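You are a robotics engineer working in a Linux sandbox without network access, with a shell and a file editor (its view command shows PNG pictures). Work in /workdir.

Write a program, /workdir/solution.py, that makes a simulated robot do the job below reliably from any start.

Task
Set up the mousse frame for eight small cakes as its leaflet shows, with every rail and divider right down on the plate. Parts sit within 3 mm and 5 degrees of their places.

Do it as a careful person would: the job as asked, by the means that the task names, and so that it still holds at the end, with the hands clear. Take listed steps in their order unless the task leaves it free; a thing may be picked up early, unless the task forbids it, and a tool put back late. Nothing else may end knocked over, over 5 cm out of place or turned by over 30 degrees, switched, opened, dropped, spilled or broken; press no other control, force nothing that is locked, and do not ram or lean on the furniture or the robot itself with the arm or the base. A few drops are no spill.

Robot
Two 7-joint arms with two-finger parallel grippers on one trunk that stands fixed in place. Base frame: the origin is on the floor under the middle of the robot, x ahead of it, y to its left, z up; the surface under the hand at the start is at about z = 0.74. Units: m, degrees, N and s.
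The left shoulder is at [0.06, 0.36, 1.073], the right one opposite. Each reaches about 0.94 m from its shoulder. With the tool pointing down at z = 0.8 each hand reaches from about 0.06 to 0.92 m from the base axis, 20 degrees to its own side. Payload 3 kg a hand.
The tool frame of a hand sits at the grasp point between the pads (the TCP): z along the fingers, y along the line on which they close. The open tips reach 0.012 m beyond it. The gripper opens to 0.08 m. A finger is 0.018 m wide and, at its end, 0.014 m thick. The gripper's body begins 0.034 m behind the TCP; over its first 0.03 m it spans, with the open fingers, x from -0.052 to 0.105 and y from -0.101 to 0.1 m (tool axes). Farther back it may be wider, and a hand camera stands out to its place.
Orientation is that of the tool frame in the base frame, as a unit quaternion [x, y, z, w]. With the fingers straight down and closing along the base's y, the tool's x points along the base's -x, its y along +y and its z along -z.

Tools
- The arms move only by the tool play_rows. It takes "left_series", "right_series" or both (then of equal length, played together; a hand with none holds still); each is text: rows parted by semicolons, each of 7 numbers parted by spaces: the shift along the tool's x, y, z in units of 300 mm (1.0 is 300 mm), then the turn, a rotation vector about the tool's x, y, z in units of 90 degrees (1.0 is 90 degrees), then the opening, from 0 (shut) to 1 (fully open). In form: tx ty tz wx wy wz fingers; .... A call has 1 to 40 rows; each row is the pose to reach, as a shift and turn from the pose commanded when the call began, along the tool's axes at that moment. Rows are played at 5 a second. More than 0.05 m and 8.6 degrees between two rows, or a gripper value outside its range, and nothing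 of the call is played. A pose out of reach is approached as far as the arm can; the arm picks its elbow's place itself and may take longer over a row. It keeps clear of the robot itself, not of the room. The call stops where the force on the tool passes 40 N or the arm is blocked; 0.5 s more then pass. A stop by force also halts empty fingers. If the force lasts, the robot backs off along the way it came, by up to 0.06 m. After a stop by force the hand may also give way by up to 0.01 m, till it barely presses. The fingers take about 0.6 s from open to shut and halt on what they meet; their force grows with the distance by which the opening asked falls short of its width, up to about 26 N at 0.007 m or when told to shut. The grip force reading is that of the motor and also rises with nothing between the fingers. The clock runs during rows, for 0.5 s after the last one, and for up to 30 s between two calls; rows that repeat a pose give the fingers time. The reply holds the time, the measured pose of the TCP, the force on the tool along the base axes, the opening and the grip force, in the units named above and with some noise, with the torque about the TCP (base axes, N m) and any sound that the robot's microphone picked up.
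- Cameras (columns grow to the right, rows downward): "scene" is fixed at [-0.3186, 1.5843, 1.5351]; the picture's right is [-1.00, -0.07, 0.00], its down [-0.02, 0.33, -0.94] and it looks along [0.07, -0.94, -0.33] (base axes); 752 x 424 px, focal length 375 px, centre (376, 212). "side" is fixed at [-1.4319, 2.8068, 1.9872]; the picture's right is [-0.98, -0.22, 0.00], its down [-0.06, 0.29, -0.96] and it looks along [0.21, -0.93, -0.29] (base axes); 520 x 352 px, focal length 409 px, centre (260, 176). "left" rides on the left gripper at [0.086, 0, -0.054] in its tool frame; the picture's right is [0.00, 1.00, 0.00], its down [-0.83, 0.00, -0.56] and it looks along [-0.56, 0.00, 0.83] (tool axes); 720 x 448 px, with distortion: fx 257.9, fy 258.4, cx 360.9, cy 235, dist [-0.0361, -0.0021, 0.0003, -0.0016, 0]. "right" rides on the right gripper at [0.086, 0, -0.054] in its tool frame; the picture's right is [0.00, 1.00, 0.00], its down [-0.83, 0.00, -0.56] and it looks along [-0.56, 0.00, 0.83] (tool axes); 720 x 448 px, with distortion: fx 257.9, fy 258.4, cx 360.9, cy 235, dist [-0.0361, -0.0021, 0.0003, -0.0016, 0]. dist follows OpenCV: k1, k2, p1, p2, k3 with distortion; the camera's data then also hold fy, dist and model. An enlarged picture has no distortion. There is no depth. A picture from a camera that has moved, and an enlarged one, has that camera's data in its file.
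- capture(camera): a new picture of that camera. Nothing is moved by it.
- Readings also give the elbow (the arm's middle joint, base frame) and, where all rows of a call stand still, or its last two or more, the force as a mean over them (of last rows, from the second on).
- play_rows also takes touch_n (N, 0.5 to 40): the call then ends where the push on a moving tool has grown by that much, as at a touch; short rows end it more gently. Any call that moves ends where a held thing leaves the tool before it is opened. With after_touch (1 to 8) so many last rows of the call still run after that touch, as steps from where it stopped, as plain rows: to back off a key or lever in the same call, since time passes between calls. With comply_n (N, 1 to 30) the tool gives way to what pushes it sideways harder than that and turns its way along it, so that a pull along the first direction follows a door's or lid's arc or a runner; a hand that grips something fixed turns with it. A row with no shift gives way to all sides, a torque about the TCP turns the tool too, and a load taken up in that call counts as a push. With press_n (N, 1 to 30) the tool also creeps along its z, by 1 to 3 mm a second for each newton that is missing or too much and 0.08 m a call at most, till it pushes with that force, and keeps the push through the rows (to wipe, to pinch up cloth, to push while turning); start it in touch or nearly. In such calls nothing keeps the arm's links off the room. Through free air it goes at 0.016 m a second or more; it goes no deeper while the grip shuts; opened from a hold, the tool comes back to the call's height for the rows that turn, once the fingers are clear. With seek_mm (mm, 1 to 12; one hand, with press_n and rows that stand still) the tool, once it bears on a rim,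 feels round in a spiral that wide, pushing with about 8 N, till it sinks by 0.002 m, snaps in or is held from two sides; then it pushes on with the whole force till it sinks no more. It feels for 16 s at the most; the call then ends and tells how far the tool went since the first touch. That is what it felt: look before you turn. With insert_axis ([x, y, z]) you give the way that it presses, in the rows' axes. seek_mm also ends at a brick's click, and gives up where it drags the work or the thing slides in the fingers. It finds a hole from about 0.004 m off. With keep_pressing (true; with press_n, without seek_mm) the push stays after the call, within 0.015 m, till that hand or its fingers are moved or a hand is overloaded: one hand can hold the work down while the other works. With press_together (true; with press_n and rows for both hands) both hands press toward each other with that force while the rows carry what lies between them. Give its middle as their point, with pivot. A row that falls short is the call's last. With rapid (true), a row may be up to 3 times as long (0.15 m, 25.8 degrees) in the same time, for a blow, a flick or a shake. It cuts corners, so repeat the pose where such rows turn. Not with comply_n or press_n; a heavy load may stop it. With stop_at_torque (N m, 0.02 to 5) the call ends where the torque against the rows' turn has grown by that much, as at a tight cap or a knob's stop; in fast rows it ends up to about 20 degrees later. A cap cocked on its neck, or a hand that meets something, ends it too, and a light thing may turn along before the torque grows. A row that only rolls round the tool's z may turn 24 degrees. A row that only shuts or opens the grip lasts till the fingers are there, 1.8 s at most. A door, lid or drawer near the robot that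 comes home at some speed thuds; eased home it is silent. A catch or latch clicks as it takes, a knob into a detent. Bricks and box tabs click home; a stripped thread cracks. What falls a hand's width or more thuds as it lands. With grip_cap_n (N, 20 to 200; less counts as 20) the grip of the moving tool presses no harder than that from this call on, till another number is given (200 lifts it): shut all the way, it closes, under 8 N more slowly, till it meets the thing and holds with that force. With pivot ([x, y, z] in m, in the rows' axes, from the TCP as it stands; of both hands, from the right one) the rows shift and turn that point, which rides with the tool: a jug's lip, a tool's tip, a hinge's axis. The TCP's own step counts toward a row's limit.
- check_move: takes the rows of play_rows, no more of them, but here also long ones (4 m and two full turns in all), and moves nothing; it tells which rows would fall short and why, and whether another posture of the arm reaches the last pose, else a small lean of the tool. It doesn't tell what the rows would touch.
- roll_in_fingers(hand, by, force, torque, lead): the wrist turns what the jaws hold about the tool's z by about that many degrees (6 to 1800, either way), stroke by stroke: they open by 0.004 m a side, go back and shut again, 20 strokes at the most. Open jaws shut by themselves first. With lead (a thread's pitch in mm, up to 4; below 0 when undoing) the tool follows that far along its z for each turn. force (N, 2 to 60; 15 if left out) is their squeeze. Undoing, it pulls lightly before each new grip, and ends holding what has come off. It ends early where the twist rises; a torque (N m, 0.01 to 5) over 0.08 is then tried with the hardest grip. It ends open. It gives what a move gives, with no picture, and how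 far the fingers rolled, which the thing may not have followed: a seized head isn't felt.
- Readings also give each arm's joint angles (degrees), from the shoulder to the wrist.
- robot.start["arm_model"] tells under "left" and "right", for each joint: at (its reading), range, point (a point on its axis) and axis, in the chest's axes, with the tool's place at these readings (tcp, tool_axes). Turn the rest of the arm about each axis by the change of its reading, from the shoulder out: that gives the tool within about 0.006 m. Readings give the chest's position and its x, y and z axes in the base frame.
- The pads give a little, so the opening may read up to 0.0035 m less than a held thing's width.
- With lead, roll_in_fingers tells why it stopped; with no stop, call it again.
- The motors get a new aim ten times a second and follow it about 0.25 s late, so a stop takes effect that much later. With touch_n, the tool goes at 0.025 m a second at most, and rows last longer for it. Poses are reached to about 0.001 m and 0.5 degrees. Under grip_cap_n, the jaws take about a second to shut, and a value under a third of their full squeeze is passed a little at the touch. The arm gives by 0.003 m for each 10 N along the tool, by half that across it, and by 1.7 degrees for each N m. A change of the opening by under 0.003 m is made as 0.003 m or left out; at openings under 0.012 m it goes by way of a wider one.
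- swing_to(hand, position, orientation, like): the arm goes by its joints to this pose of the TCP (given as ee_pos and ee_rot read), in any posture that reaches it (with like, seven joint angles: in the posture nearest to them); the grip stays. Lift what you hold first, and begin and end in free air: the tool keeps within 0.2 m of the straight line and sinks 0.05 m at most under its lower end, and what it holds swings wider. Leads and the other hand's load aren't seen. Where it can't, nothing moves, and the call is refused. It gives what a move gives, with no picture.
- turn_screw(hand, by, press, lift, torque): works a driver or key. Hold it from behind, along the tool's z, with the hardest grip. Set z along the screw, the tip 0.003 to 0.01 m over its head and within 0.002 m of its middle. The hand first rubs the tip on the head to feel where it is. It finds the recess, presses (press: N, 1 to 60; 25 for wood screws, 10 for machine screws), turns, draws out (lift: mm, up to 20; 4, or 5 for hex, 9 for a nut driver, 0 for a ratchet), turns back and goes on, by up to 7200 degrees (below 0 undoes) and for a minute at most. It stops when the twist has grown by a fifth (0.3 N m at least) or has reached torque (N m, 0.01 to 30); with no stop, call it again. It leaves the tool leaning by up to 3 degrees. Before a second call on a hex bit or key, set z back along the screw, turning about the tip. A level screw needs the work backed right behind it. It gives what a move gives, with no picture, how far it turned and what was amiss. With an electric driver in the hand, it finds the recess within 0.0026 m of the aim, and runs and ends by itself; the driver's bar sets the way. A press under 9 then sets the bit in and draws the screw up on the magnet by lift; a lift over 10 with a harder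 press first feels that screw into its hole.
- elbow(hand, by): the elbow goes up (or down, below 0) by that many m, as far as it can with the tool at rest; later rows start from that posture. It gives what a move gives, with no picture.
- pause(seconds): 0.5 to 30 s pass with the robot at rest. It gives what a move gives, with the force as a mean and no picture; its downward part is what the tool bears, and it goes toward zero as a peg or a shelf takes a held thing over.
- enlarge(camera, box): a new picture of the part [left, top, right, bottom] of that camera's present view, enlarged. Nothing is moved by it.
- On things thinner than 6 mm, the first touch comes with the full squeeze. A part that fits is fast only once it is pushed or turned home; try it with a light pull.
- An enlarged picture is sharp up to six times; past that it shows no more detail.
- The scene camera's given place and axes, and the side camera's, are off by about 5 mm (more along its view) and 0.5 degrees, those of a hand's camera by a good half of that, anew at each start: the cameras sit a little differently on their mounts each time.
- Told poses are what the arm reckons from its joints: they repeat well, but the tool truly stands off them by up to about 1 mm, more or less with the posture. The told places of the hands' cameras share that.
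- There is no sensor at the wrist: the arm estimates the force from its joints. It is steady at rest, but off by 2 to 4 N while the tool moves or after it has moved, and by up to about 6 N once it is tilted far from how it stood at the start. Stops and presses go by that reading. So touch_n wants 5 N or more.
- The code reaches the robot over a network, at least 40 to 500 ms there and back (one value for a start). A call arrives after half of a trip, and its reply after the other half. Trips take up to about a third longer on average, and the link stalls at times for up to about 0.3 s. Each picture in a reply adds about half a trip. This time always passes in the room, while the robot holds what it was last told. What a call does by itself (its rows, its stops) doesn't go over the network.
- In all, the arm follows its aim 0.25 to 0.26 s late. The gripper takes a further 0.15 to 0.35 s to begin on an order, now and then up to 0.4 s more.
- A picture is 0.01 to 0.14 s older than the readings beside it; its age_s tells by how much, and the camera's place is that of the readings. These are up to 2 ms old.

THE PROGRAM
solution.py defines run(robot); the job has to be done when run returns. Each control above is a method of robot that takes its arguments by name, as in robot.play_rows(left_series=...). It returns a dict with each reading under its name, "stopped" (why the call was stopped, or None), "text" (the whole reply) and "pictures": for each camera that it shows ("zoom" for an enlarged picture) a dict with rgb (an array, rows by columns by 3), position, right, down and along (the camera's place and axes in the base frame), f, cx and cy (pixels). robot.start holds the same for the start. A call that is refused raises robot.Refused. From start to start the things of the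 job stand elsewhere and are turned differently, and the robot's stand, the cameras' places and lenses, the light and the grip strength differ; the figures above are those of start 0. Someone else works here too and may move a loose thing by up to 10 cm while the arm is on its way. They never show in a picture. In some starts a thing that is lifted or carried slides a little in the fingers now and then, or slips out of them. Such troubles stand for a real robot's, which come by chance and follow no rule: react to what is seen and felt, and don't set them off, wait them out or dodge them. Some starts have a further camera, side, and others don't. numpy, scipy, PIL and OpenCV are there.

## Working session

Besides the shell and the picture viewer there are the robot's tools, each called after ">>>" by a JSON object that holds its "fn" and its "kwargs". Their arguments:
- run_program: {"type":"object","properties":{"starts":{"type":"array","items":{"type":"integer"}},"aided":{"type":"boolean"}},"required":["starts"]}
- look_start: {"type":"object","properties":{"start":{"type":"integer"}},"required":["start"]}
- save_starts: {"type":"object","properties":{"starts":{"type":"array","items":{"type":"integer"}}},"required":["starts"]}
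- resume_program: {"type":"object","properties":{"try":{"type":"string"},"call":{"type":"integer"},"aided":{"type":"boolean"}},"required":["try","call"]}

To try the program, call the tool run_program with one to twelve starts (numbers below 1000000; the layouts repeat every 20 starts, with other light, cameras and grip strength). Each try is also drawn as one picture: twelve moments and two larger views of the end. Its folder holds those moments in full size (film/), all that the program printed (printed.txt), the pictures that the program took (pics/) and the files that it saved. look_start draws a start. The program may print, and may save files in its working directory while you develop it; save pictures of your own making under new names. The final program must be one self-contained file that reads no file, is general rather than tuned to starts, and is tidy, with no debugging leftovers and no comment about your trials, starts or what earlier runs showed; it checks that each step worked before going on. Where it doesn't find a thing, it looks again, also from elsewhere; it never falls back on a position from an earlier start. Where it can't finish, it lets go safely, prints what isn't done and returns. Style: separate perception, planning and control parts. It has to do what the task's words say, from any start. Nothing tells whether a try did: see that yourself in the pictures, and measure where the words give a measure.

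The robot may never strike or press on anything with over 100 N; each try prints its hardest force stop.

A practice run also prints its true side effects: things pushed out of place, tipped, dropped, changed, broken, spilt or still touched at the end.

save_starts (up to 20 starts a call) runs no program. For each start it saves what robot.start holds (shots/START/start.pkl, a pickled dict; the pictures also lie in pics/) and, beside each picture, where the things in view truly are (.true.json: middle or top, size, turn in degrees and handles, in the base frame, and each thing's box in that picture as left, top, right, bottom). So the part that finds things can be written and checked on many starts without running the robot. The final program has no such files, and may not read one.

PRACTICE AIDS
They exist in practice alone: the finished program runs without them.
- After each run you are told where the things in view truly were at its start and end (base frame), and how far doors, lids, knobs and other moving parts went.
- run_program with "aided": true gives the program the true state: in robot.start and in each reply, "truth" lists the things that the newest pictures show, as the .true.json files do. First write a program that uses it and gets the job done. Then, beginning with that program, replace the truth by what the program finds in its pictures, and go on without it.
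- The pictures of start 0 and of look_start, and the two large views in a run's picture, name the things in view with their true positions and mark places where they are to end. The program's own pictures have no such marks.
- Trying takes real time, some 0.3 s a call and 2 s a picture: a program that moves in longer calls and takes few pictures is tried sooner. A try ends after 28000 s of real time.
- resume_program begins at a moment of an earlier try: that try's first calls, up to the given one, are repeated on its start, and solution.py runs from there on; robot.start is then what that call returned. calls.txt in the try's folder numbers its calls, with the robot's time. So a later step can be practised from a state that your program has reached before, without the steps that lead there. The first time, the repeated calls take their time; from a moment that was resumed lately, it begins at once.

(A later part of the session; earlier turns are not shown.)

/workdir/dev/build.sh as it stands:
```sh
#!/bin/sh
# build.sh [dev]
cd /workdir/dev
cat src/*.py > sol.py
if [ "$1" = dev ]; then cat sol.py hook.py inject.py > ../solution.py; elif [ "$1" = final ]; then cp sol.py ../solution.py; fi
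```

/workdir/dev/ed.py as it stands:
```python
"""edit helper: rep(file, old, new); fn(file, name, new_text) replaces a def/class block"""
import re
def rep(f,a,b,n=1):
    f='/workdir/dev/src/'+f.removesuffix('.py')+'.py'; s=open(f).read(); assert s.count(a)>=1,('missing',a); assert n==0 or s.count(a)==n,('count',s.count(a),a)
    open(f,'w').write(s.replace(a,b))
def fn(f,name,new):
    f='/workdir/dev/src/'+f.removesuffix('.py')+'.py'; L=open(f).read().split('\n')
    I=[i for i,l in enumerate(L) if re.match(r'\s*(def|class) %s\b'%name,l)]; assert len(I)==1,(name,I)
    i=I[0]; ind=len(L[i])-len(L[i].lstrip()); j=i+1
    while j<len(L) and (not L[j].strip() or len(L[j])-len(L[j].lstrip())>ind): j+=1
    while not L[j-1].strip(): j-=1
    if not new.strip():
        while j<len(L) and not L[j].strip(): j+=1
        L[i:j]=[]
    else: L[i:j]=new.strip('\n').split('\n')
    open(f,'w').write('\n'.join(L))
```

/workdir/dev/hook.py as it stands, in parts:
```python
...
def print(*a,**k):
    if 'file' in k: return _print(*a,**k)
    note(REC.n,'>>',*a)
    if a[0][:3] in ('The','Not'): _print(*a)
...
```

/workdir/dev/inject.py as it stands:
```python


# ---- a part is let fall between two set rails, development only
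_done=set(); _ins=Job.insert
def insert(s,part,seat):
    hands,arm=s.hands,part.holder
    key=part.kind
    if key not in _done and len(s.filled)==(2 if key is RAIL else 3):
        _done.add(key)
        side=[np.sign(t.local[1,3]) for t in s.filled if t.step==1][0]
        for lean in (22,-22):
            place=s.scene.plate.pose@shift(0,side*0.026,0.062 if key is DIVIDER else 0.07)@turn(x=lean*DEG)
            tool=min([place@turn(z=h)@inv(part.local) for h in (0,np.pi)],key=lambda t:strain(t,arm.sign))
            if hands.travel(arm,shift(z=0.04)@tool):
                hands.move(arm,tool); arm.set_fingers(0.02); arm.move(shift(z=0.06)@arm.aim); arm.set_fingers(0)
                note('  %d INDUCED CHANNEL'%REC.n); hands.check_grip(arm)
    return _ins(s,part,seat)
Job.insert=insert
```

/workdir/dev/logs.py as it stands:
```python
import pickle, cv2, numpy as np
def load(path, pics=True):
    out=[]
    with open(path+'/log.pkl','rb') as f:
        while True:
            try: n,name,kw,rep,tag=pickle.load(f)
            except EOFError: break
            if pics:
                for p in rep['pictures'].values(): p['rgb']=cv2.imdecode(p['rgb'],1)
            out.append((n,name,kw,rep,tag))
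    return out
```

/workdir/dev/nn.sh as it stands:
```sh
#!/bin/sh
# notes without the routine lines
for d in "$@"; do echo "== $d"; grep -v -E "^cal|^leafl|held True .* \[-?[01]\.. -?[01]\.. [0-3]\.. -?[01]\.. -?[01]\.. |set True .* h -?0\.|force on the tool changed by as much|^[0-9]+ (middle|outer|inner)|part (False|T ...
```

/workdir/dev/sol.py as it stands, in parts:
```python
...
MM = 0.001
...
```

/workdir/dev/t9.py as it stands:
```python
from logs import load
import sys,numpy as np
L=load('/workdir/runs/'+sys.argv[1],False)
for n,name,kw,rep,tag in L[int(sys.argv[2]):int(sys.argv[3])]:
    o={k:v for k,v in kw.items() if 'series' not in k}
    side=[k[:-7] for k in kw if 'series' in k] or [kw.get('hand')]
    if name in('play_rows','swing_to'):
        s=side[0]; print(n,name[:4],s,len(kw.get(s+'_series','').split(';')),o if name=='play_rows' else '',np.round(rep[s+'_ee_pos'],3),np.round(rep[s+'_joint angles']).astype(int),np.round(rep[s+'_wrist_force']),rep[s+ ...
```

```bash
cd /workdir/dev; N=60 ./nn.sh 018_start37 018_start39 | cut -c1-120; grep -n "stop" ../runs/018_start37/notes.txt | grep -v "as much as"
```

```text
== 018_start37
  94 INDUCED CHANNEL
  103 loose True 0.59/784 [558.3 2.8 787.8] yaw 1 tilt 0 T[-0.7 0.8 -1.2] tilt 0
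  107 grip left faces [0.0 0.0 16.0 -0.2 -0.0 0.0] open 16 head 1
  115 held True 0.64/335 [0.9 0.8 15.7 -0.1 -0.1 0.1] T[-1.2 1.4 -0.6] tilt 0
  137 INDUCED CHANNEL
  146 loose True 0.68/411 [556.3 7.8 768.0] yaw 0 tilt 33 T[0.3 -0.2 1.0] tilt 33
  146 pick_up False
  146 drag False
  163 put_back True
  163 make_room True
  173 loose True 0.68/411 [556.3 7.8 768.2] yaw -180 tilt 33 T[0.3 -0.2 1.2] tilt 33
  173 pick_up False
  180 stop 20 (left hand): the force on the tool passed its limit at 40
  181 drag True
  209 put_back True
  209 make_room True
  225 drag True
  277 loose True 0.73/499 [556.3 17.4 751.8] yaw -0 tilt 90 T[0.3 0.4 0.8] tilt 90
  281 grip right pinch [-58.0 -10.0 -0.0 90.0 -0.0 -0.0] open 50 head -0
  292 held True 0.62/204 [-62.1 -0.3 11.9 90.9 -0.5 -0.1] T[3.9 1.4 -0.8] tilt 45
  299 take_over 
  382 held True 0.72/201 [2.3 -0.3 7.8 0.1 -0.1 0.2] T[-0.0 0.7 1.8] tilt 0
  401 held True 0.72/202 [1.4 -0.3 8.2 0.2 0.4 0.2] T[-0.4 0.3 1.1] tilt 0
  420 held True 0.73/205 [0.8 -0.3 7.4 0.3 0.5 0.2] T[0.4 0.5 0.8] tilt 0
  439 held True 0.73/205 [0.6 -0.3 8.4 0.3 0.4 0.2] T[0.1 0.1 1.0] tilt 1
  458 held True 0.73/200 [0.7 -0.3 8.2 0.1 0.3 0.2] T[0.4 -0.2 1.0] tilt 0
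  476 inspect []
476 >> The frame is set up.
cpu 163
== 018_start39
  94 INDUCED CHANNEL
  103 loose True 0.57/740 [603.6 -7.5 788.5] yaw 24 tilt 0 T[-0.4 0.5 -0.5] tilt 0
  107 grip left faces [0.0 -0.0 16.0 0.0 -0.0 0.0] open 16 head 24
  115 held True 0.62/277 [0.6 0.7 15.9 -0.4 -0.1 0.1] T[-0.6 1.2 0.2] tilt 0
  137 INDUCED CHANNEL
  146 loose True 0.63/410 [599.9 -1.6 769.4] yaw 24 tilt 28 T[-1.1 0.4 1.4] tilt 28
  146 pick_up False
  146 drag False
  164 put_back True
  164 make_room True
  174 loose True 0.64/399 [600.1 -1.7 768.8] yaw 24 tilt 28 T[-0.9 0.3 0.8] tilt 28
  174 pick_up False
  180 drag True
  189 loose True 0.64/484 [613.3 -32.0 752.6] yaw -156 tilt 89 T[-0.7 -0.0 1.6] tilt 90
  195 drag True
  204 loose True 0.70/514 [622.3 -48.2 751.7] yaw 24 tilt 91 T[-0.7 -0.2 0.7] tilt 90
  210 grip left pinch [-58.0 10.0 0.0 -90.0 -0.0 0.0] open 50 head 24
  221 held True 0.70/201 [-56.6 0.2 9.2 -88.4 -0.4 0.5] T[-0.7 0.7 -0.2] tilt 44
  229 take_over 
  236 put_back True
  276 held True 0.78/199 [-0.2 0.1 7.6 0.1 -0.1 0.1] T[0.0 0.2 1.4] tilt 0
  295 held True 0.77/201 [0.7 0.1 8.6 0.1 0.4 0.1] T[-0.5 0.4 0.8] tilt 0
  314 held True 0.75/193 [1.1 0.2 7.9 0.1 0.2 0.1] T[-0.9 1.2 0.9] tilt 0
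  333 held True 0.80/203 [-0.3 0.1 8.9 0.0 0.2 0.1] T[-1.0 0.2 1.1] tilt 0
  352 held True 0.78/182 [-0.1 0.2 8.2 -0.2 0.1 0.1] T[-1.0 0.4 1.2] tilt 0
  368 inspect []
368 >> The frame is set up.
cpu 117
33:  180 stop 20 (left hand): the force on the tool passed its limit at 40
```

```bash
cd /workdir/dev; python t9.py 018_start37 174 183 | cut -c1-250; python - <<'E'
from logs import load
L=load('/workdir/runs/018_start37',False)
print(L[180][3]['text'][:900])
E
```

```text
175 play right 12 {} [ 0.451 -0.399  1.059] [  2 -26  -7 147  -4  59  -3] [-0. -0.  0.] 0.0798  
177 play left 14 {} [0.556 0.008 0.848] [ 19  30  17 114 -14  38 -46] [-1.  0.  0.] 0.0  
178 play left 2 {} [0.556 0.008 0.806] [ 20  35  16 113 -16  34 -44] [ 1. -0.  1.] 0.0  
179 play left 6 {'touch_n': 8} [0.557 0.008 0.798] [ 20  36  15 113 -16  33 -44] [ 0.  1. -0.] 0.0  
180 play left 20 {'press_n': 8} [ 0.557 -0.046  0.761] [ 26  44  14 104 -18  34 -40] [1. 0. 0.] 0.0  row 20 (left hand): the force on the tool passed its limit at 40 N (the reading 
181 play left 3 {} [ 0.557 -0.045  0.879] [ 22  31  18 106 -13  45 -42] [1. 1. 2.] 0.0  
time_s: 296.2
left_ee_pos: [0.5569, -0.0457, 0.7609]
left_ee_rot: [0.706, 0.708, -0.001, -0.001]
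left_wrist_force: [1.0, 0.5, 0.1]
left_ft_torque: [0.01, 0.02, 0.16]
left_finger_gap: 0.0
left_finger_force: 0.0
left_joint angles: [25.6, 44.5, 13.9, 103.6, -17.5, 34.1, -39.6]
left_elbow: [0.3029, 0.222, 1.2421]
right_ee_pos: [0.4521, -0.3991, 1.059]
right_ee_rot: [-0.004, 1.0, 0.001, -0.001]
right_wrist_force: [1.2, 0.6, 0.5]
right_ft_torque: [0.08, 0.05, -0.1]
right_finger_gap: 0.0798
right_finger_force: 0.1
right_joint angles: [2.0, -26.4, -7.3, 147.1, -3.7, 59.2, -3.1]
right_elbow: [-0.007, -0.3731, 1.3921]
left joints allow a turn about the tool's z of: [190.0, -200.0]
chest position: [0.0001, -0.0001, 1.073]
chest axes: [[1.0, 0.0, 0.0], [0.0, 1.0, 0.0], [0.0, 0.0, 1.0]]
stops so far: 1, the hardest at 40 N
stopped in row 20 (left hand): the force on the tool passed its limit at 40 N 
```

```bash
cd /workdir/dev; : > inject.py; ./build.sh dev; cp -r src old/src_019
```

```text
(no output)
```

>>> {"fn": "run_program", "kwargs": {"starts": [41,42,43,44,45,46,47,48,49,50], "aided": true}}

```text
start 41: the program ran to its end; ended at 359 s after 215 calls; force stops 0; side effects: none; picture: runs/019_start41/film.png
truly, at the start (base frame, m): mousse frame plate middle [0.435, 0.083, 0.754], turned 5.0 degrees; long silver rail middle [0.368, 0.322, 0.766], turned 25.0 degrees; long silver rail middle [0.383, 0.29, 0.766], turned 25.0 degrees; long silver rail middle [0.399, 0.257, 0.766], turned 25.0 degrees; teal divider middle [0.508, -0.074, 0.766], turned 36.0 degrees; teal divider middle [0.53, -0.103, 0.766], turned 36.0 degrees; teal divider middle [0.551, -0.132, 0.766], turned 36.0 degrees; teal divider middle [0.572, -0.161, 0.766], turned 36.0 degrees; teal divider middle [0.594, -0.19, 0.766], turned 36.0 degrees; long drying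 rack middle [0.383, 0.29, 0.749], turned -65.0 degrees; frame leaflet middle [0.793, 0.077, 0.873], turned -95.0 degrees; short drying rack middle [0.551, -0.132, 0.749], turned -54.0 degrees; blue bridge bar middle [0.475, -0.43, 0.744], turned -90.0 degrees; red knob middle [0.54, -0.45, 0.754], turned 90.0 degrees; strainer disc middle [0.36, -0.45, 0.752], turned -90.0 degrees
truly, at the end (base frame, m): mousse frame plate middle [0.435, 0.083, 0.754], turned 5.0 degrees; long silver rail middle [0.431, 0.134, 0.769], turned 5.0 degrees; long silver rail middle [0.439, 0.031, 0.769], turned 5.0 degrees; long silver rail middle [0.435, 0.083, 0.769], turned 5.0 degrees; teal divider middle [0.435, 0.083, 0.769], turned 95.0 degrees; teal divider middle [0.387, 0.079, 0.769], turned 94.0 degrees; teal divider middle [0.482, 0.086, 0.769], turned 95.0 degrees; teal divider middle [0.339, 0.075, 0.769], turned 94.0 degrees; teal divider middle [0.53, 0.091, 0.769], turned 95.0 degrees; blue bridge bar middle [0.475, -0.43, 0.744], turned -90.0 degrees; red knob middle [0.54, -0.45, 0.754], turned 90.0 degrees; strainer disc middle [0.36, -0.45, 0.752], turned -90.0 degrees; long drying rack middle [0.383, 0.29, 0.749], turned -65.0 degrees; glaze depositor middle [0.405, -0.64, 0.842], turned -90.0 degrees; short drying rack middle [0.551, -0.132, 0.749], turned -54.0 degrees
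The frame is set up.

start 42: the program ran to its end; ended at 289 s after 211 calls; force stops 0; side effects: none; picture: runs/019_start42/film.png
truly, at the start (base frame, m): mousse frame plate middle [0.465, 0.078, 0.754], turned -27.0 degrees; long silver rail middle [0.525, 0.373, 0.766], turned -21.0 degrees; long silver rail middle [0.512, 0.34, 0.766], turned -21.0 degrees; long silver rail middle [0.5, 0.306, 0.766], turned -21.0 degrees; teal divider middle [0.411, -0.097, 0.766], turned 1.0 degrees; teal divider middle [0.412, -0.133, 0.766], turned 1.0 degrees; teal divider middle [0.413, -0.169, 0.766], turned 1.0 degrees; teal divider middle [0.414, -0.205, 0.766], turned 1.0 degrees; teal divider middle [0.415, -0.241, 0.766], turned 1.0 degrees; long drying rack middle [0.512, 0.34, 0.749], turned -111.0 degrees; short drying rack middle [0.413, -0.169, 0.749], turned -89.0 degrees; frame leaflet middle [0.776, -0.016, 0.873], turned -83.0 degrees; red knob middle [0.54, -0.5, 0.754], turned 90.0 degrees; blue bridge bar middle [0.475, -0.48, 0.744], turned -90.0 degrees
truly, at the end (base frame, m): mousse frame plate middle [0.465, 0.077, 0.754], turned -27.0 degrees; long silver rail middle [0.488, 0.123, 0.769], turned -27.0 degrees; long silver rail middle [0.442, 0.031, 0.769], turned -27.0 degrees; long silver rail middle [0.465, 0.077, 0.769], turned -27.0 degrees; teal divider middle [0.465, 0.077, 0.769], turned 63.0 degrees; teal divider middle [0.422, 0.099, 0.769], turned 63.0 degrees; teal divider middle [0.507, 0.055, 0.769], turned 63.0 degrees; teal divider middle [0.379, 0.12, 0.769], turned 63.0 degrees; teal divider middle [0.551, 0.034, 0.769], turned 63.0 degrees; long drying rack middle [0.512, 0.339, 0.749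], turned -111.0 degrees; blue bridge bar middle [0.475, -0.48, 0.744], turned -90.0 degrees; red knob middle [0.54, -0.5, 0.754], turned 90.0 degrees; strainer disc middle [0.36, -0.5, 0.752], turned -90.0 degrees; glaze depositor middle [0.405, -0.69, 0.842], turned -90.0 degrees; short drying rack middle [0.413, -0.169, 0.749], turned -89.0 degrees
The frame is set up.

start 43: the program ran to its end; ended at 326 s after 218 calls; force stops 0; side effects: none; picture: runs/019_start43/film.png
truly, at the start (base frame, m): mousse frame plate middle [0.496, 0.049, 0.754], turned -172.0 degrees; long silver rail middle [0.466, 0.274, 0.766], turned 5.0 degrees; long silver rail middle [0.469, 0.238, 0.766], turned 5.0 degrees; long silver rail middle [0.473, 0.203, 0.766], turned 5.0 degrees; teal divider middle [0.512, -0.113, 0.766], turned 26.0 degrees; teal divider middle [0.528, -0.145, 0.766], turned 26.0 degrees; teal divider middle [0.543, -0.177, 0.766], turned 26.0 degrees; teal divider middle [0.559, -0.21, 0.766], turned 26.0 degrees; teal divider middle [0.575, -0.242, 0.766], turned 26.0 degrees; long drying rack middle [0.469, 0.238, 0.749], turned -85.0 degrees; short drying rack middle [0.543, -0.177, 0.749], turned -64.0 degrees; frame leaflet middle [0.789, 0.115, 0.873], turned -92.0 degrees; red knob middle [0.59, -0.5, 0.754], turned 90.0 degrees; blue bridge bar middle [0.525, -0.48, 0.744], turned -90.0 degrees; strainer disc middle [0.41, -0.5, 0.752], turned -90.0 degrees
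truly, at the end (base frame, m): mousse frame plate middle [0.496, 0.049, 0.754], turned -172.0 degrees; long silver rail middle [0.489, 0.1, 0.769], turned 8.0 degrees; long silver rail middle [0.504, -0.002, 0.769], turned 8.0 degrees; long silver rail middle [0.496, 0.049, 0.769], turned 8.0 degrees; teal divider middle [0.497, 0.049, 0.769], turned 98.0 degrees; teal divider middle [0.449, 0.042, 0.769], turned 98.0 degrees; teal divider middle [0.544, 0.056, 0.769], turned 98.0 degrees; teal divider middle [0.401, 0.035, 0.769], turned 98.0 degrees; teal divider middle [0.591, 0.063, 0.769], turned 98.0 degrees; blue bridge bar middle [0.525, -0.48, 0.744], turned -90.0 degrees; strainer disc middle [0.41, -0.5, 0.752], turned -90.0 degrees; red knob middle [0.59, -0.5, 0.754], turned 90.0 degrees; long drying rack middle [0.469, 0.238, 0.749], turned -85.0 degrees; glaze depositor middle [0.455, -0.69, 0.842], turned -90.0 degrees; short drying rack middle [0.543, -0.177, 0.749], turned -64.0 degrees
The frame is set up.

start 44: the program ran to its end; ended at 269 s after 214 calls; force stops 0; side effects: none; picture: runs/019_start44/film.png
truly, at the start (base frame, m): mousse frame plate middle [0.499, 0.056, 0.754], turned 97.0 degrees; long silver rail middle [0.63, 0.37, 0.766], turned -10.0 degrees; long silver rail middle [0.624, 0.335, 0.766], turned -10.0 degrees; long silver rail middle [0.618, 0.299, 0.766], turned -10.0 degrees; teal divider middle [0.442, -0.138, 0.766], turned 0.0 degrees; teal divider middle [0.442, -0.174, 0.766], turned 0.0 degrees; teal divider middle [0.442, -0.21, 0.766], turned 0.0 degrees; teal divider middle [0.442, -0.246, 0.766], turned 0.0 degrees; teal divider middle [0.442, -0.282, 0.766], turned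 0.0 degrees; short drying rack middle [0.442, -0.21, 0.749], turned -90.0 degrees; blue bridge bar middle [0.575, -0.48, 0.744], turned -90.0 degrees; red knob middle [0.64, -0.5, 0.754], turned 90.0 degrees; long drying rack middle [0.624, 0.335, 0.749], turned -100.0 degrees; strainer disc middle [0.46, -0.5, 0.752], turned -90.0 degrees; frame leaflet middle [0.81, -0.073, 0.873], turned -96.0 degrees
truly, at the end (base frame, m): mousse frame plate middle [0.499, 0.056, 0.754], turned 97.0 degrees; long silver rail middle [0.55, 0.062, 0.769], turned -83.0 degrees; long silver rail middle [0.447, 0.05, 0.769], turned -83.0 degrees; long silver rail middle [0.499, 0.056, 0.769], turned -83.0 degrees; teal divider middle [0.499, 0.056, 0.769], turned 7.0 degrees; teal divider middle [0.493, 0.103, 0.769], turned 7.0 degrees; teal divider middle [0.505, 0.008, 0.769], turned 7.0 degrees; teal divider middle [0.487, 0.151, 0.769], turned 7.0 degrees; teal divider middle [0.51, -0.04, 0.769], turned 7.0 degrees; strainer disc middle [0.46, -0.5, 0.752], turned -90.0 degrees; blue bridge bar middle [0.575, -0.48, 0.744], turned -90.0 degrees; long drying rack middle [0.624, 0.335, 0.749], turned -100.0 degrees; short drying rack middle [0.442, -0.21, 0.749], turned -90.0 degrees; red knob middle [0.64, -0.5, 0.754], turned 90.0 degrees; glaze depositor middle [0.505, -0.69, 0.842], turned -90.0 degrees
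The frame is set up.

start 45: the program ran to its end; ended at 284 s after 211 calls; force stops 0; side effects: none; picture: runs/019_start45/film.png
truly, at the start (base frame, m): mousse frame plate middle [0.536, 0.062, 0.754], turned 93.0 degrees; long silver rail middle [0.416, 0.353, 0.766], turned 17.0 degrees; long silver rail middle [0.426, 0.319, 0.766], turned 17.0 degrees; long silver rail middle [0.437, 0.284, 0.766], turned 17.0 degrees; teal divider middle [0.337, -0.122, 0.766], turned 26.0 degrees; teal divider middle [0.352, -0.154, 0.766], turned 26.0 degrees; teal divider middle [0.368, -0.187, 0.766], turned 26.0 degrees; teal divider middle [0.384, -0.219, 0.766], turned 26.0 degrees; teal divider middle [0.4, -0.251, 0.766], turned 26.0 degrees; short drying rack middle [0.368, -0.187, 0.749], turned -64.0 degrees; blue bridge bar middle [0.475, -0.48, 0.744], turned -90.0 degrees; red knob middle [0.54, -0.5, 0.754], turned 90.0 degrees; long drying rack middle [0.426, 0.319, 0.749], turned -73.0 degrees; frame leaflet middle [0.758, -0.068, 0.873], turned -83.0 degrees; strainer disc middle [0.36, -0.5, 0.752], turned -90.0 degrees
truly, at the end (base frame, m): mousse frame plate middle [0.536, 0.062, 0.754], turned 93.0 degrees; long silver rail middle [0.484, 0.06, 0.769], turned -87.0 degrees; long silver rail middle [0.588, 0.065, 0.769], turned -87.0 degrees; long silver rail middle [0.536, 0.063, 0.769], turned -87.0 degrees; teal divider middle [0.536, 0.063, 0.769], turned 3.0 degrees; teal divider middle [0.534, 0.111, 0.769], turned 3.0 degrees; teal divider middle [0.538, 0.015, 0.769], turned 3.0 degrees; teal divider middle [0.531, 0.159, 0.769], turned 2.0 degrees; teal divider middle [0.541, -0.033, 0.769], turned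 3.0 degrees; long drying rack middle [0.426, 0.319, 0.749], turned -73.0 degrees; blue bridge bar middle [0.475, -0.48, 0.744], turned -90.0 degrees; red knob middle [0.54, -0.5, 0.754], turned 90.0 degrees; strainer disc middle [0.36, -0.5, 0.752], turned -90.0 degrees; short drying rack middle [0.368, -0.186, 0.749], turned -64.0 degrees; glaze depositor middle [0.405, -0.69, 0.842], turned -90.0 degrees
The frame is set up.

start 46: the program ran to its end; ended at 314 s after 225 calls; force stops 0; side effects: none; picture: runs/019_start46/film.png
truly, at the start (base frame, m): mousse frame plate middle [0.436, 0.165, 0.754], turned -27.0 degrees; long silver rail middle [0.413, 0.44, 0.766], turned -29.0 degrees; long silver rail middle [0.395, 0.409, 0.766], turned -29.0 degrees; long silver rail middle [0.377, 0.377, 0.766], turned -29.0 degrees; teal divider middle [0.415, -0.061, 0.766], turned -35.0 degrees; teal divider middle [0.394, -0.09, 0.766], turned -35.0 degrees; teal divider middle [0.374, -0.12, 0.766], turned -35.0 degrees; teal divider middle [0.353, -0.15, 0.766], turned -35.0 degrees; teal divider middle [0.333, -0.179, 0.766], turned -35.0 degrees; frame leaflet middle [0.764, 0.185, 0.873], turned -104.0 degrees; short drying rack middle [0.374, -0.12, 0.749], turned -125.0 degrees; red knob middle [0.54, -0.4, 0.754], turned 90.0 degrees; long drying rack middle [0.395, 0.409, 0.749], turned -119.0 degrees; blue bridge bar middle [0.475, -0.38, 0.744], turned -90.0 degrees
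truly, at the end (base frame, m): mousse frame plate middle [0.436, 0.165, 0.754], turned -27.0 degrees; long silver rail middle [0.46, 0.211, 0.769], turned -27.0 degrees; long silver rail middle [0.412, 0.118, 0.769], turned -27.0 degrees; long silver rail middle [0.436, 0.164, 0.769], turned -27.0 degrees; teal divider middle [0.437, 0.164, 0.769], turned 63.0 degrees; teal divider middle [0.394, 0.186, 0.769], turned 63.0 degrees; teal divider middle [0.479, 0.143, 0.769], turned 63.0 degrees; teal divider middle [0.351, 0.208, 0.769], turned 63.0 degrees; teal divider middle [0.522, 0.121, 0.769], turned 62.0 degrees; red knob middle [0.54, -0.4, 0.754], turned 90.0 degrees; blue bridge bar middle [0.475, -0.38, 0.744], turned -90.0 degrees; long drying rack middle [0.396, 0.411, 0.749], turned -120.0 degrees; glaze depositor middle [0.405, -0.59, 0.842], turned -90.0 degrees; strainer disc middle [0.36, -0.4, 0.752], turned -90.0 degrees; short drying rack middle [0.374, -0.12, 0.749], turned -125.0 degrees; depositor leaflet middle [0.764, -0.59, 0.873], turned -90.0 degrees
The frame is set up.

start 47: the program ran to its end; ended at 347 s after 269 calls; force stops 0; side effects: none; picture: runs/019_start47/film.png
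truly, at the start (base frame, m): mousse frame plate middle [0.504, 0.056, 0.754], turned -24.0 degrees; long silver rail middle [0.607, 0.314, 0.766], turned 6.0 degrees; long silver rail middle [0.61, 0.279, 0.766], turned 6.0 degrees; long silver rail middle [0.614, 0.243, 0.766], turned 6.0 degrees; teal divider middle [0.498, -0.159, 0.766], turned 1.0 degrees; teal divider middle [0.498, -0.195, 0.766], turned 1.0 degrees; teal divider middle [0.499, -0.231, 0.766], turned 1.0 degrees; teal divider middle [0.499, -0.267, 0.766], turned 1.0 degrees; teal divider middle [0.5, -0.303, 0.766], turned 1.0 degrees; long drying rack middle [0.61, 0.279, 0.749], turned -84.0 degrees; short drying rack middle [0.499, -0.231, 0.749], turned -89.0 degrees; frame leaflet middle [0.801, -0.02, 0.873], turned -82.0 degrees; blue bridge bar middle [0.575, -0.48, 0.744], turned -90.0 degrees
truly, at the end (base frame, m): mousse frame plate middle [0.504, 0.056, 0.754], turned -24.0 degrees; long silver rail middle [0.525, 0.104, 0.769], turned -24.0 degrees; long silver rail middle [0.484, 0.009, 0.769], turned -24.0 degrees; long silver rail middle [0.504, 0.056, 0.769], turned -24.0 degrees; teal divider middle [0.504, 0.056, 0.769], turned 66.0 degrees; teal divider middle [0.46, 0.075, 0.769], turned 66.0 degrees; teal divider middle [0.548, 0.037, 0.769], turned 67.0 degrees; teal divider middle [0.416, 0.095, 0.769], turned 66.0 degrees; teal divider middle [0.593, 0.018, 0.769], turned 66.0 degrees; strainer disc middle [0.46, -0.5, 0.752], turned -90.0 degrees; blue bridge bar middle [0.575, -0.48, 0.744], turned -90.0 degrees; short drying rack middle [0.499, -0.23, 0.749], turned -89.0 degrees; red knob middle [0.64, -0.5, 0.754], turned 90.0 degrees; long drying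 rack middle [0.61, 0.278, 0.749], turned -84.0 degrees; glaze depositor middle [0.505, -0.69, 0.842], turned -90.0 degrees
The frame is set up.

start 48: the program ran to its end; ended at 285 s after 214 calls; force stops 0; side effects: none; picture: runs/019_start48/film.png
truly, at the start (base frame, m): mousse frame plate middle [0.457, 0.145, 0.754], turned 18.0 degrees; long silver rail middle [0.446, 0.423, 0.766], turned -20.0 degrees; long silver rail middle [0.434, 0.389, 0.766], turned -20.0 degrees; long silver rail middle [0.422, 0.355, 0.766], turned -20.0 degrees; teal divider middle [0.527, -0.068, 0.766], turned 31.0 degrees; teal divider middle [0.546, -0.099, 0.766], turned 31.0 degrees; teal divider middle [0.564, -0.13, 0.766], turned 31.0 degrees; teal divider middle [0.583, -0.161, 0.766], turned 31.0 degrees; teal divider middle [0.601, -0.192, 0.766], turned 31.0 degrees; short drying rack middle [0.564, -0.13, 0.749], turned -59.0 degrees; frame leaflet middle [0.734, 0.199, 0.873], turned -87.0 degrees; blue bridge bar middle [0.475, -0.43, 0.744], turned -90.0 degrees; red knob middle [0.54, -0.45, 0.754], turned 90.0 degrees; long drying rack middle [0.434, 0.389, 0.749], turned -110.0 degrees; strainer disc middle [0.36, -0.45, 0.752], turned -90.0 degrees
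truly, at the end (base frame, m): mousse frame plate middle [0.457, 0.145, 0.754], turned 18.0 degrees; long silver rail middle [0.441, 0.194, 0.769], turned 18.0 degrees; long silver rail middle [0.474, 0.096, 0.769], turned 19.0 degrees; long silver rail middle [0.457, 0.145, 0.769], turned 19.0 degrees; teal divider middle [0.457, 0.145, 0.769], turned 108.0 degrees; teal divider middle [0.412, 0.13, 0.769], turned 108.0 degrees; teal divider middle [0.503, 0.16, 0.769], turned 108.0 degrees; teal divider middle [0.366, 0.114, 0.769], turned 109.0 degrees; teal divider middle [0.548, 0.176, 0.769], turned 108.0 degrees; long drying rack middle [0.434, 0.389, 0.749], turned -110.0 degrees; blue bridge bar middle [0.475, -0.43, 0.744], turned -90.0 degrees; red knob middle [0.54, -0.45, 0.754], turned 90.0 degrees; strainer disc middle [0.36, -0.45, 0.752], turned -90.0 degrees; glaze depositor middle [0.405, -0.64, 0.842], turned -90.0 degrees; frame leaflet middle [0.734, 0.199, 0.873], turned -87.0 degrees; short drying rack middle [0.564, -0.13, 0.749], turned -59.0 degrees
The frame is set up.

start 49: the program ran to its end; ended at 293 s after 212 calls; force stops 0; side effects: none; picture: runs/019_start49/film.png
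truly, at the start (base frame, m): mousse frame plate middle [0.474, 0.097, 0.754], turned -99.0 degrees; long silver rail middle [0.44, 0.419, 0.766], turned 16.0 degrees; long silver rail middle [0.45, 0.384, 0.766], turned 16.0 degrees; long silver rail middle [0.46, 0.35, 0.766], turned 16.0 degrees; teal divider middle [0.445, -0.138, 0.766], turned 9.0 degrees; teal divider middle [0.451, -0.173, 0.766], turned 9.0 degrees; teal divider middle [0.456, -0.209, 0.766], turned 9.0 degrees; teal divider middle [0.461, -0.245, 0.766], turned 9.0 degrees; teal divider middle [0.467, -0.28, 0.766], turned 9.0 degrees; short drying rack middle [0.456, -0.209, 0.749], turned -81.0 degrees; red knob middle [0.54, -0.45, 0.754], turned 90.0 degrees; frame leaflet middle [0.789, -0.003, 0.873], turned -98.0 degrees; blue bridge bar middle [0.475, -0.43, 0.744], turned -90.0 degrees; long drying rack middle [0.45, 0.384, 0.749], turned -74.0 degrees; strainer disc middle [0.36, -0.45, 0.752], turned -90.0 degrees
truly, at the end (base frame, m): mousse frame plate middle [0.474, 0.097, 0.754], turned -99.0 degrees; long silver rail middle [0.423, 0.105, 0.769], turned -99.0 degrees; long silver rail middle [0.525, 0.089, 0.769], turned -99.0 degrees; long silver rail middle [0.474, 0.097, 0.769], turned -99.0 degrees; teal divider middle [0.474, 0.097, 0.769], turned -9.0 degrees; teal divider middle [0.482, 0.145, 0.769], turned -9.0 degrees; teal divider middle [0.466, 0.05, 0.769], turned -9.0 degrees; teal divider middle [0.489, 0.192, 0.769], turned -9.0 degrees; teal divider middle [0.459, 0.002, 0.769], turned -9.0 degrees; long drying rack middle [0.45, 0.384, 0.749], turned -74.0 degrees; blue bridge bar middle [0.475, -0.43, 0.744], turned -90.0 degrees; red knob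 middle [0.54, -0.45, 0.754], turned 90.0 degrees; strainer disc middle [0.36, -0.45, 0.752], turned -90.0 degrees; glaze depositor middle [0.405, -0.64, 0.842], turned -90.0 degrees; short drying rack middle [0.456, -0.207, 0.749], turned -82.0 degrees
The frame is set up.

start 50: the program ran to its end; ended at 290 s after 227 calls; force stops 0; side effects: none; picture: runs/019_start50/film.png
truly, at the start (base frame, m): mousse frame plate middle [0.557, 0.1, 0.754], turned 82.0 degrees; long silver rail middle [0.549, 0.392, 0.766], turned 21.0 degrees; long silver rail middle [0.561, 0.359, 0.766], turned 21.0 degrees; long silver rail middle [0.574, 0.325, 0.766], turned 21.0 degrees; teal divider middle [0.41, -0.103, 0.766], turned 38.0 degrees; teal divider middle [0.432, -0.131, 0.766], turned 38.0 degrees; teal divider middle [0.454, -0.16, 0.766], turned 38.0 degrees; teal divider middle [0.477, -0.188, 0.766], turned 38.0 degrees; teal divider middle [0.499, -0.217, 0.766], turned 38.0 degrees; short drying rack middle [0.454, -0.16, 0.749], turned -52.0 degrees; blue bridge bar middle [0.525, -0.43, 0.744], turned -90.0 degrees; long drying rack middle [0.561, 0.359, 0.749], turned -69.0 degrees; strainer disc middle [0.41, -0.45, 0.752], turned -90.0 degrees; red knob middle [0.59, -0.45, 0.754], turned 90.0 degrees; frame leaflet middle [0.818, 0.031, 0.873], turned -75.0 degrees; glaze depositor middle [0.455, -0.64, 0.842], turned -90.0 degrees
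truly, at the end (base frame, m): mousse frame plate middle [0.557, 0.1, 0.754], turned 82.0 degrees; long silver rail middle [0.506, 0.106, 0.769], turned -98.0 degrees; long silver rail middle [0.608, 0.093, 0.769], turned -97.0 degrees; long silver rail middle [0.557, 0.1, 0.769], turned -98.0 degrees; teal divider middle [0.557, 0.1, 0.769], turned -7.0 degrees; teal divider middle [0.563, 0.148, 0.769], turned -7.0 degrees; teal divider middle [0.551, 0.053, 0.769], turned -7.0 degrees; teal divider middle [0.569, 0.195, 0.769], turned -7.0 degrees; teal divider middle [0.545, 0.005, 0.769], turned -7.0 degrees; strainer disc middle [0.41, -0.45, 0.752], turned -90.0 degrees; blue bridge bar middle [0.525, -0.43, 0.744], turned -90.0 degrees; long drying rack middle [0.561, 0.359, 0.749], turned -69.0 degrees; red knob middle [0.59, -0.45, 0.754], turned 90.0 degrees; glaze depositor middle [0.455, -0.64, 0.842], turned -90.0 degrees; short drying rack middle [0.454, -0.159, 0.749], turned -52.0 degrees
The frame is set up.
```

```bash
cd /workdir/dev; N=14 ./nn.sh $(for s in 41 42 43 44 45 46 47 48 49 50; do echo 019_start$s; done) | grep -v -E "inspect \[\]|frame is set up|held True|stand rack False 0\.[5-7]./(..|1..)$" | cut -c1-120; grep -h "set True" ../runs/019_*/notes.txt | awk '{print $4}' | tr '/' ' ' | sort -n | head -5;  grep -h "held True" ../runs/019_*/notes.txt | awk '{print $4}' | tr '/' ' ' | sort -n | head -5; grep -h "set True" ../runs/019_*/notes.txt | sed 's/.* h //' | sort -n | tail -4
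```

```text
== 019_start41
cpu 37
== 019_start42
cpu 38
== 019_start43
  75 let_down False
cpu 39
== 019_start44
cpu 37
== 019_start45
cpu 37
== 019_start46
cpu 35
== 019_start47
  169 stop 5 (right hand): the held thing left the tool; the commanded 
  178 loose True 0.68/525 [508.7 -232.4 760.7] yaw -159 tilt 90 T[-0.3 -0.4 0.7] tilt 90
  184 grip left pinch [-58.0 -5.0 0.0 -0.0 127.3 -127.3] open 50 head 21
  203 take_over 
  209 let_down False
  216 put_back True
== 019_start48
cpu 37
== 019_start49
cpu 37
== 019_start50
  58 let_down False
  65 let_down False
cpu 38
0.58 470
0.59 468
0.59 658
0.60 433
0.60 565
0.53 236
0.55 236
0.58 234
0.59 251
0.60 315
0.7 T[0.0 0.5 -0.2] tilt 0
0.8 T[-0.0 0.6 0.3] tilt 1
0.8 T[-0.4 -0.4 0.5] tilt 0
0.8 T[-0.5 -0.9 0.8] tilt 2
```

```bash
cd /workdir/dev; sed -n '/^ *169 stop/,/^ *245/p' ../runs/019_start47/notes.txt | cut -c1-140 | head -30; grep -B3 -A3 "let_down False" ../runs/019_start43/notes.txt ../runs/019_start50/notes.txt -h | cut -c1-130; python t9.py 019_start47 203 217 | cut -c1-200;  python t9.py 019_start50 54 74 | cut -c1-200
```

```text
  169 stop 5 (right hand): the held thing left the tool; the commanded 
169 >> outer divider: the divider slipped out of the fingers
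  178 loose True 0.68/525 [508.7 -232.4 760.7] yaw -159 tilt 90 T[-0.3 -0.4 0.7] tilt 90
  184 grip left pinch [-58.0 -5.0 0.0 -0.0 127.3 -127.3] open 50 head 21
  195 held True 0.68/184 [58.8 1.1 4.0 -87.7 -2.5 -1.3] T[1.7 -0.2 -0.7] tilt 45
  203 take_over 
  209 held True 0.83/152 [1.5 0.1 -0.5 0.2 0.5 0.2] T[0.7 0.3 0.9] tilt 0
  209 let_down False
  216 put_back True
  228 held True 0.81/185 [0.0 0.1 8.7 0.2 0.3 0.2] T[0.1 0.2 1.1] tilt 0
  235 set True 0.86/199 [-0.2 -0.1 0.2 -0.2 0.1 -0.1] h 0.4 T[0.7 -0.6 0.5] tilt 0
235 outer divider
  247 held True 0.75/196 [-0.3 0.1 7.3 0.2 0.3 0.2] T[0.5 0.4 0.9] tilt 0
  254 set True 0.80/212 [0.5 -0.5 0.2 -0.0 0.0 0.0] h 0.2 T[-0.8 -0.3 0.2] tilt 0
  268 set True 0.64/571 [0.5 0.1 0.4 0.2 -0.0 -0.0] h 0.4 T[0.5 0.2 -1.1] tilt 0
  268 set True 0.66/602 [0.4 0.3 0.4 0.0 -0.0 -0.0] h 0.4 T[-0.6 -0.1 -1.0] tilt 0
  268 set True 0.65/551 [0.4 0.3 0.1 0.3 -0.0 0.0] h 0.2 T[0.6 -0.1 -1.4] tilt 0
  268 set True 0.81/377 [0.2 -0.3 -0.0 -0.2 -0.0 0.2] h 0.0 T[0.4 0.4 -1.4] tilt 0
  268 set True 0.87/277 [0.3 -0.1 0.3 -0.1 0.1 0.2] h 0.4 T[0.4 1.0 -1.1] tilt 0
  268 set True 0.81/409 [0.1 -0.5 0.2 -0.4 0.1 0.3] h 0.3 T[0.4 -0.3 -1.2] tilt 0
  268 set True 0.82/325 [0.0 -0.0 0.2 0.1 -0.1 -0.0] h 0.3 T[0.3 0.3 -1.2] tilt 0
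  268 set True 0.82/409 [0.6 -0.8 0.2 -0.6 0.0 0.0] h 0.2 T[-0.3 -0.4 -1.3] tilt 0
  268 inspect []
268 >> The frame is set up.
cpu 49
60 outer rail
  72 held True 0.67/225 [0.1 0.0 1.9 0.2 -0.1 0.2] T[-1.2 0.2 0.9] tilt 0
  74 stop 3 (left hand): the force on the tool changed by as much as w
  75 let_down False
  79 held True 0.65/222 [0.1 -0.0 1.9 0.3 -0.8 0.2] T[-1.1 0.0 0.8] tilt 1
  81 stop 4 (left hand): the force on the tool changed by as much as w
  86 set True 0.66/469 [-0.1 0.4 0.5 0.8 0.0 -0.1] h 0.5 T[-1.1 0.4 -0.1] tilt 0
--
41 middle rail
  55 held True 0.53/236 [-0.1 -0.3 1.0 1.6 0.2 0.1] T[-0.3 0.0 -0.4] tilt 0
  57 stop 3 (left hand): the force on the tool changed by as much as w
  58 let_down False
  62 held True 0.58/234 [-0.3 -0.2 1.0 1.2 0.6 0.1] T[-0.1 0.2 -0.5] tilt 2
  64 stop 3 (left hand): the force on the tool changed by as much as w
  65 let_down False
  69 held True 0.55/236 [-0.3 -0.2 1.0 1.2 1.9 0.1] T[-0.1 0.4 -0.3] tilt 2
  76 set True 0.67/466 [0.2 -0.6 0.3 -1.0 0.0 -0.0] h 0.4 T[1.1 0.1 -0.7] tilt 0
76 outer rail
203 swin left 1  [0.45 0.4  1.06] [ 11 -28 -16 147  -8  60   1] [-1.  1. -1.] 0.0595  
205 play right 16 {} [0.417 0.096 0.836] [ 58  26  -5 121   5  33 -18] [-1.  0.  0.] 0.0037  
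207 play left 14 {} [0.379 0.273 1.027] [ 39 -58 -43 174 -18  37 -40] [-1. -1. -0.] 0.08  
211 play right 15 {} [ 0.5   -0.267  0.834] [ 41  13 -26 147  15  22   0] [-1.  0. -1.] 0.0037  
212 play right 4 {} [ 0.5   -0.267  0.783] [ 34  22 -18 145  25  15  -7] [-1.  1.  0.] 0.0037  
213 play right 3 {'touch_n': 8} [ 0.501 -0.266  0.77 ] [ 32  24 -15 144  27  13  -9] [-1.  0.  2.] 0.0037  
214 play right 1 {} [ 0.501 -0.266  0.77 ] [ 32  24 -15 144  27  13  -9] [-1.  0.  2.] 0.0057  
215 play right 1 {} [ 0.501 -0.266  0.77 ] [ 32  24 -15 144  27  13  -9] [-1.  0.  2.] 0.0198  
216 play right 5 {} [ 0.5   -0.267  0.88 ] [ 43   4 -30 148   4  28   8] [-1.  1. -1.] 0.0198  
56 play left 3 {} [0.558 0.1   0.793] [  8  31  18 124 -22  26 -54] [ 2. -0. -2.] 0.0038  
57 play left 4 {'touch_n': 8} [0.557 0.1   0.787] [  8  32  18 124 -23  25 -54] [ 0. -0.  0.] 0.0038  row 3 (left hand): the force on the tool changed by as much as was asked; the c 
58 play left 2 {} [0.558 0.1   0.819] [  6  28  20 125 -20  28 -56] [ 2.  0. -1.] 0.0038  
60 play left 3 {} [0.558 0.1   0.834] [  5  26  21 126 -19  30 -57] [ 1. -1. -2.] 0.0038  
63 play left 3 {} [0.558 0.101 0.793] [  7  31  18 124 -22  26 -55] [ 1. -0. -1.] 0.0038  
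64 play left 4 {'touch_n': 8} [0.557 0.101 0.788] [  8  32  18 124 -22  26 -55] [ 1. -2. -1.] 0.0038  row 3 (left hand): the force on the tool changed by as much as was asked; the c 
65 play left 2 {} [0.559 0.101 0.818] [  6  28  20 125 -20  29 -56] [ 3.  1. -1.] 0.0038  
67 play left 3 {} [0.558 0.1   0.834] [  5  26  22 125 -18  30 -57] [ 1. -1. -1.] 0.0038  
70 play left 3 {} [0.558 0.099 0.793] [  6  32  19 124 -21  26 -56] [ 1. -2. -0.] 0.0038  
71 play left 4 {'touch_n': 8} [0.557 0.1   0.77 ] [  8  34  18 123 -22  24 -55] [ 2. -2.  1.] 0.0038  
72 play left 1 {} [0.557 0.1   0.769] [  7  35  18 123 -22  23 -55] [ 2. -2.  1.] 0.0058  
73 play left 1 {} [0.558 0.1   0.77 ] [  7  35  18 123 -22  23 -55] [ 2. -1.  1.] 0.0198  
```

```bash
cd /workdir/dev; python - <<'E'
from ed import rep, fn
rep('8_job','''        asides = [0, 0.8 * MM, -0.8 * MM]
        for _ in range(6):
''','''        asides = [aside * MM for aside in (0, 0.8, -0.8, 1.6, -1.6)]
        for _ in range(8):
''')
E
./build.sh; awk 'length>100 {print FILENAME":"FNR": "$0}' src/*.py; python - <<'E'
import ast,re,collections
s=open('/workdir/dev/sol.py').read(); t=ast.parse(s)
words=collections.Counter(re.findall(r'\w+',s))
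for n in ast.walk(t):
    if isinstance(n,(ast.FunctionDef,ast.ClassDef)) and words[n.name]<2: print('unused def',n.name)
    if isinstance(n,ast.Assign):
        for x in ast.walk(n.targets[0]):
            nm=getattr(x,'id',None) or getattr(x,'attr',None)
            if nm and words[nm]<2: print('unused',nm)
    if isinstance(n,ast.FunctionDef):
        loads={x.id for x in ast.walk(n) if isinstance(x,ast.Name) and isinstance(x.ctx,ast.Load)}
        for x in ast.walk(n):
            if isinstance(x,ast.Name) and isinstance(x.ctx,ast.Store) and x.id not in loads and x.id!='_': print('unused local',n.name,x.id)
        for a in n.args.args:
            if a.arg not in loads and a.arg!='self': print('unused arg',n.name,a.arg)
print([n.name for n in ast.walk(t) if isinstance(n,ast.FunctionDef) and not ast.get_docstring(n) and n.end_lineno-n.lineno>7])
E
```

```text
src/3_perception.py:114:         samples = shape.samples[inside & facing(shape.samples, carried(inv(pose), self.pose[:3, 3]))]
src/3_perception.py:128:                 ends.append(self.project(carried(pose, samples[:, :3] + (along + MM) * samples[:, 3:6])))
src/3_perception.py:135:         distance, _ = known.query(keys(self.edge_pixels, self.edge_angles), distance_upper_bound=2.2)
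src/3_perception.py:338:                                  for other in others], 0) * (1 - 0.5 * np.abs(unit(runs[gentle])[:, 2]))
src/3_perception.py:361:              [pose @ turn(x=np.pi)] + [pose @ shift(x=side * np.diff(kind.notches)[0]) for side in (-1, 1)]]
src/4_scene.py:74:                 part.local = min(part.kind.in_rack, key=lambda slot: norm((slot - part.local)[:, 3]))
src/5_planning.py:47:     in_slots = (off[2, 2] > 0.96 and abs(off[0, 3]) < 4 * MM and off[2, 3] < ENTRY[part.kind] - 4 * MM
src/7_lookout.py:120:         """Looks from three sides for a loose part: round its last place, then all over the table."""
src/7_lookout.py:126:         spots = [np.array([x, y, last[2]]) for x in (0.38, 0.56) for y in (-0.36, -0.12, 0.12, 0.36)]
['make_rack', 'run', '__init__', '__init__', '__init__', 'advance', 'fill', 'work']
```

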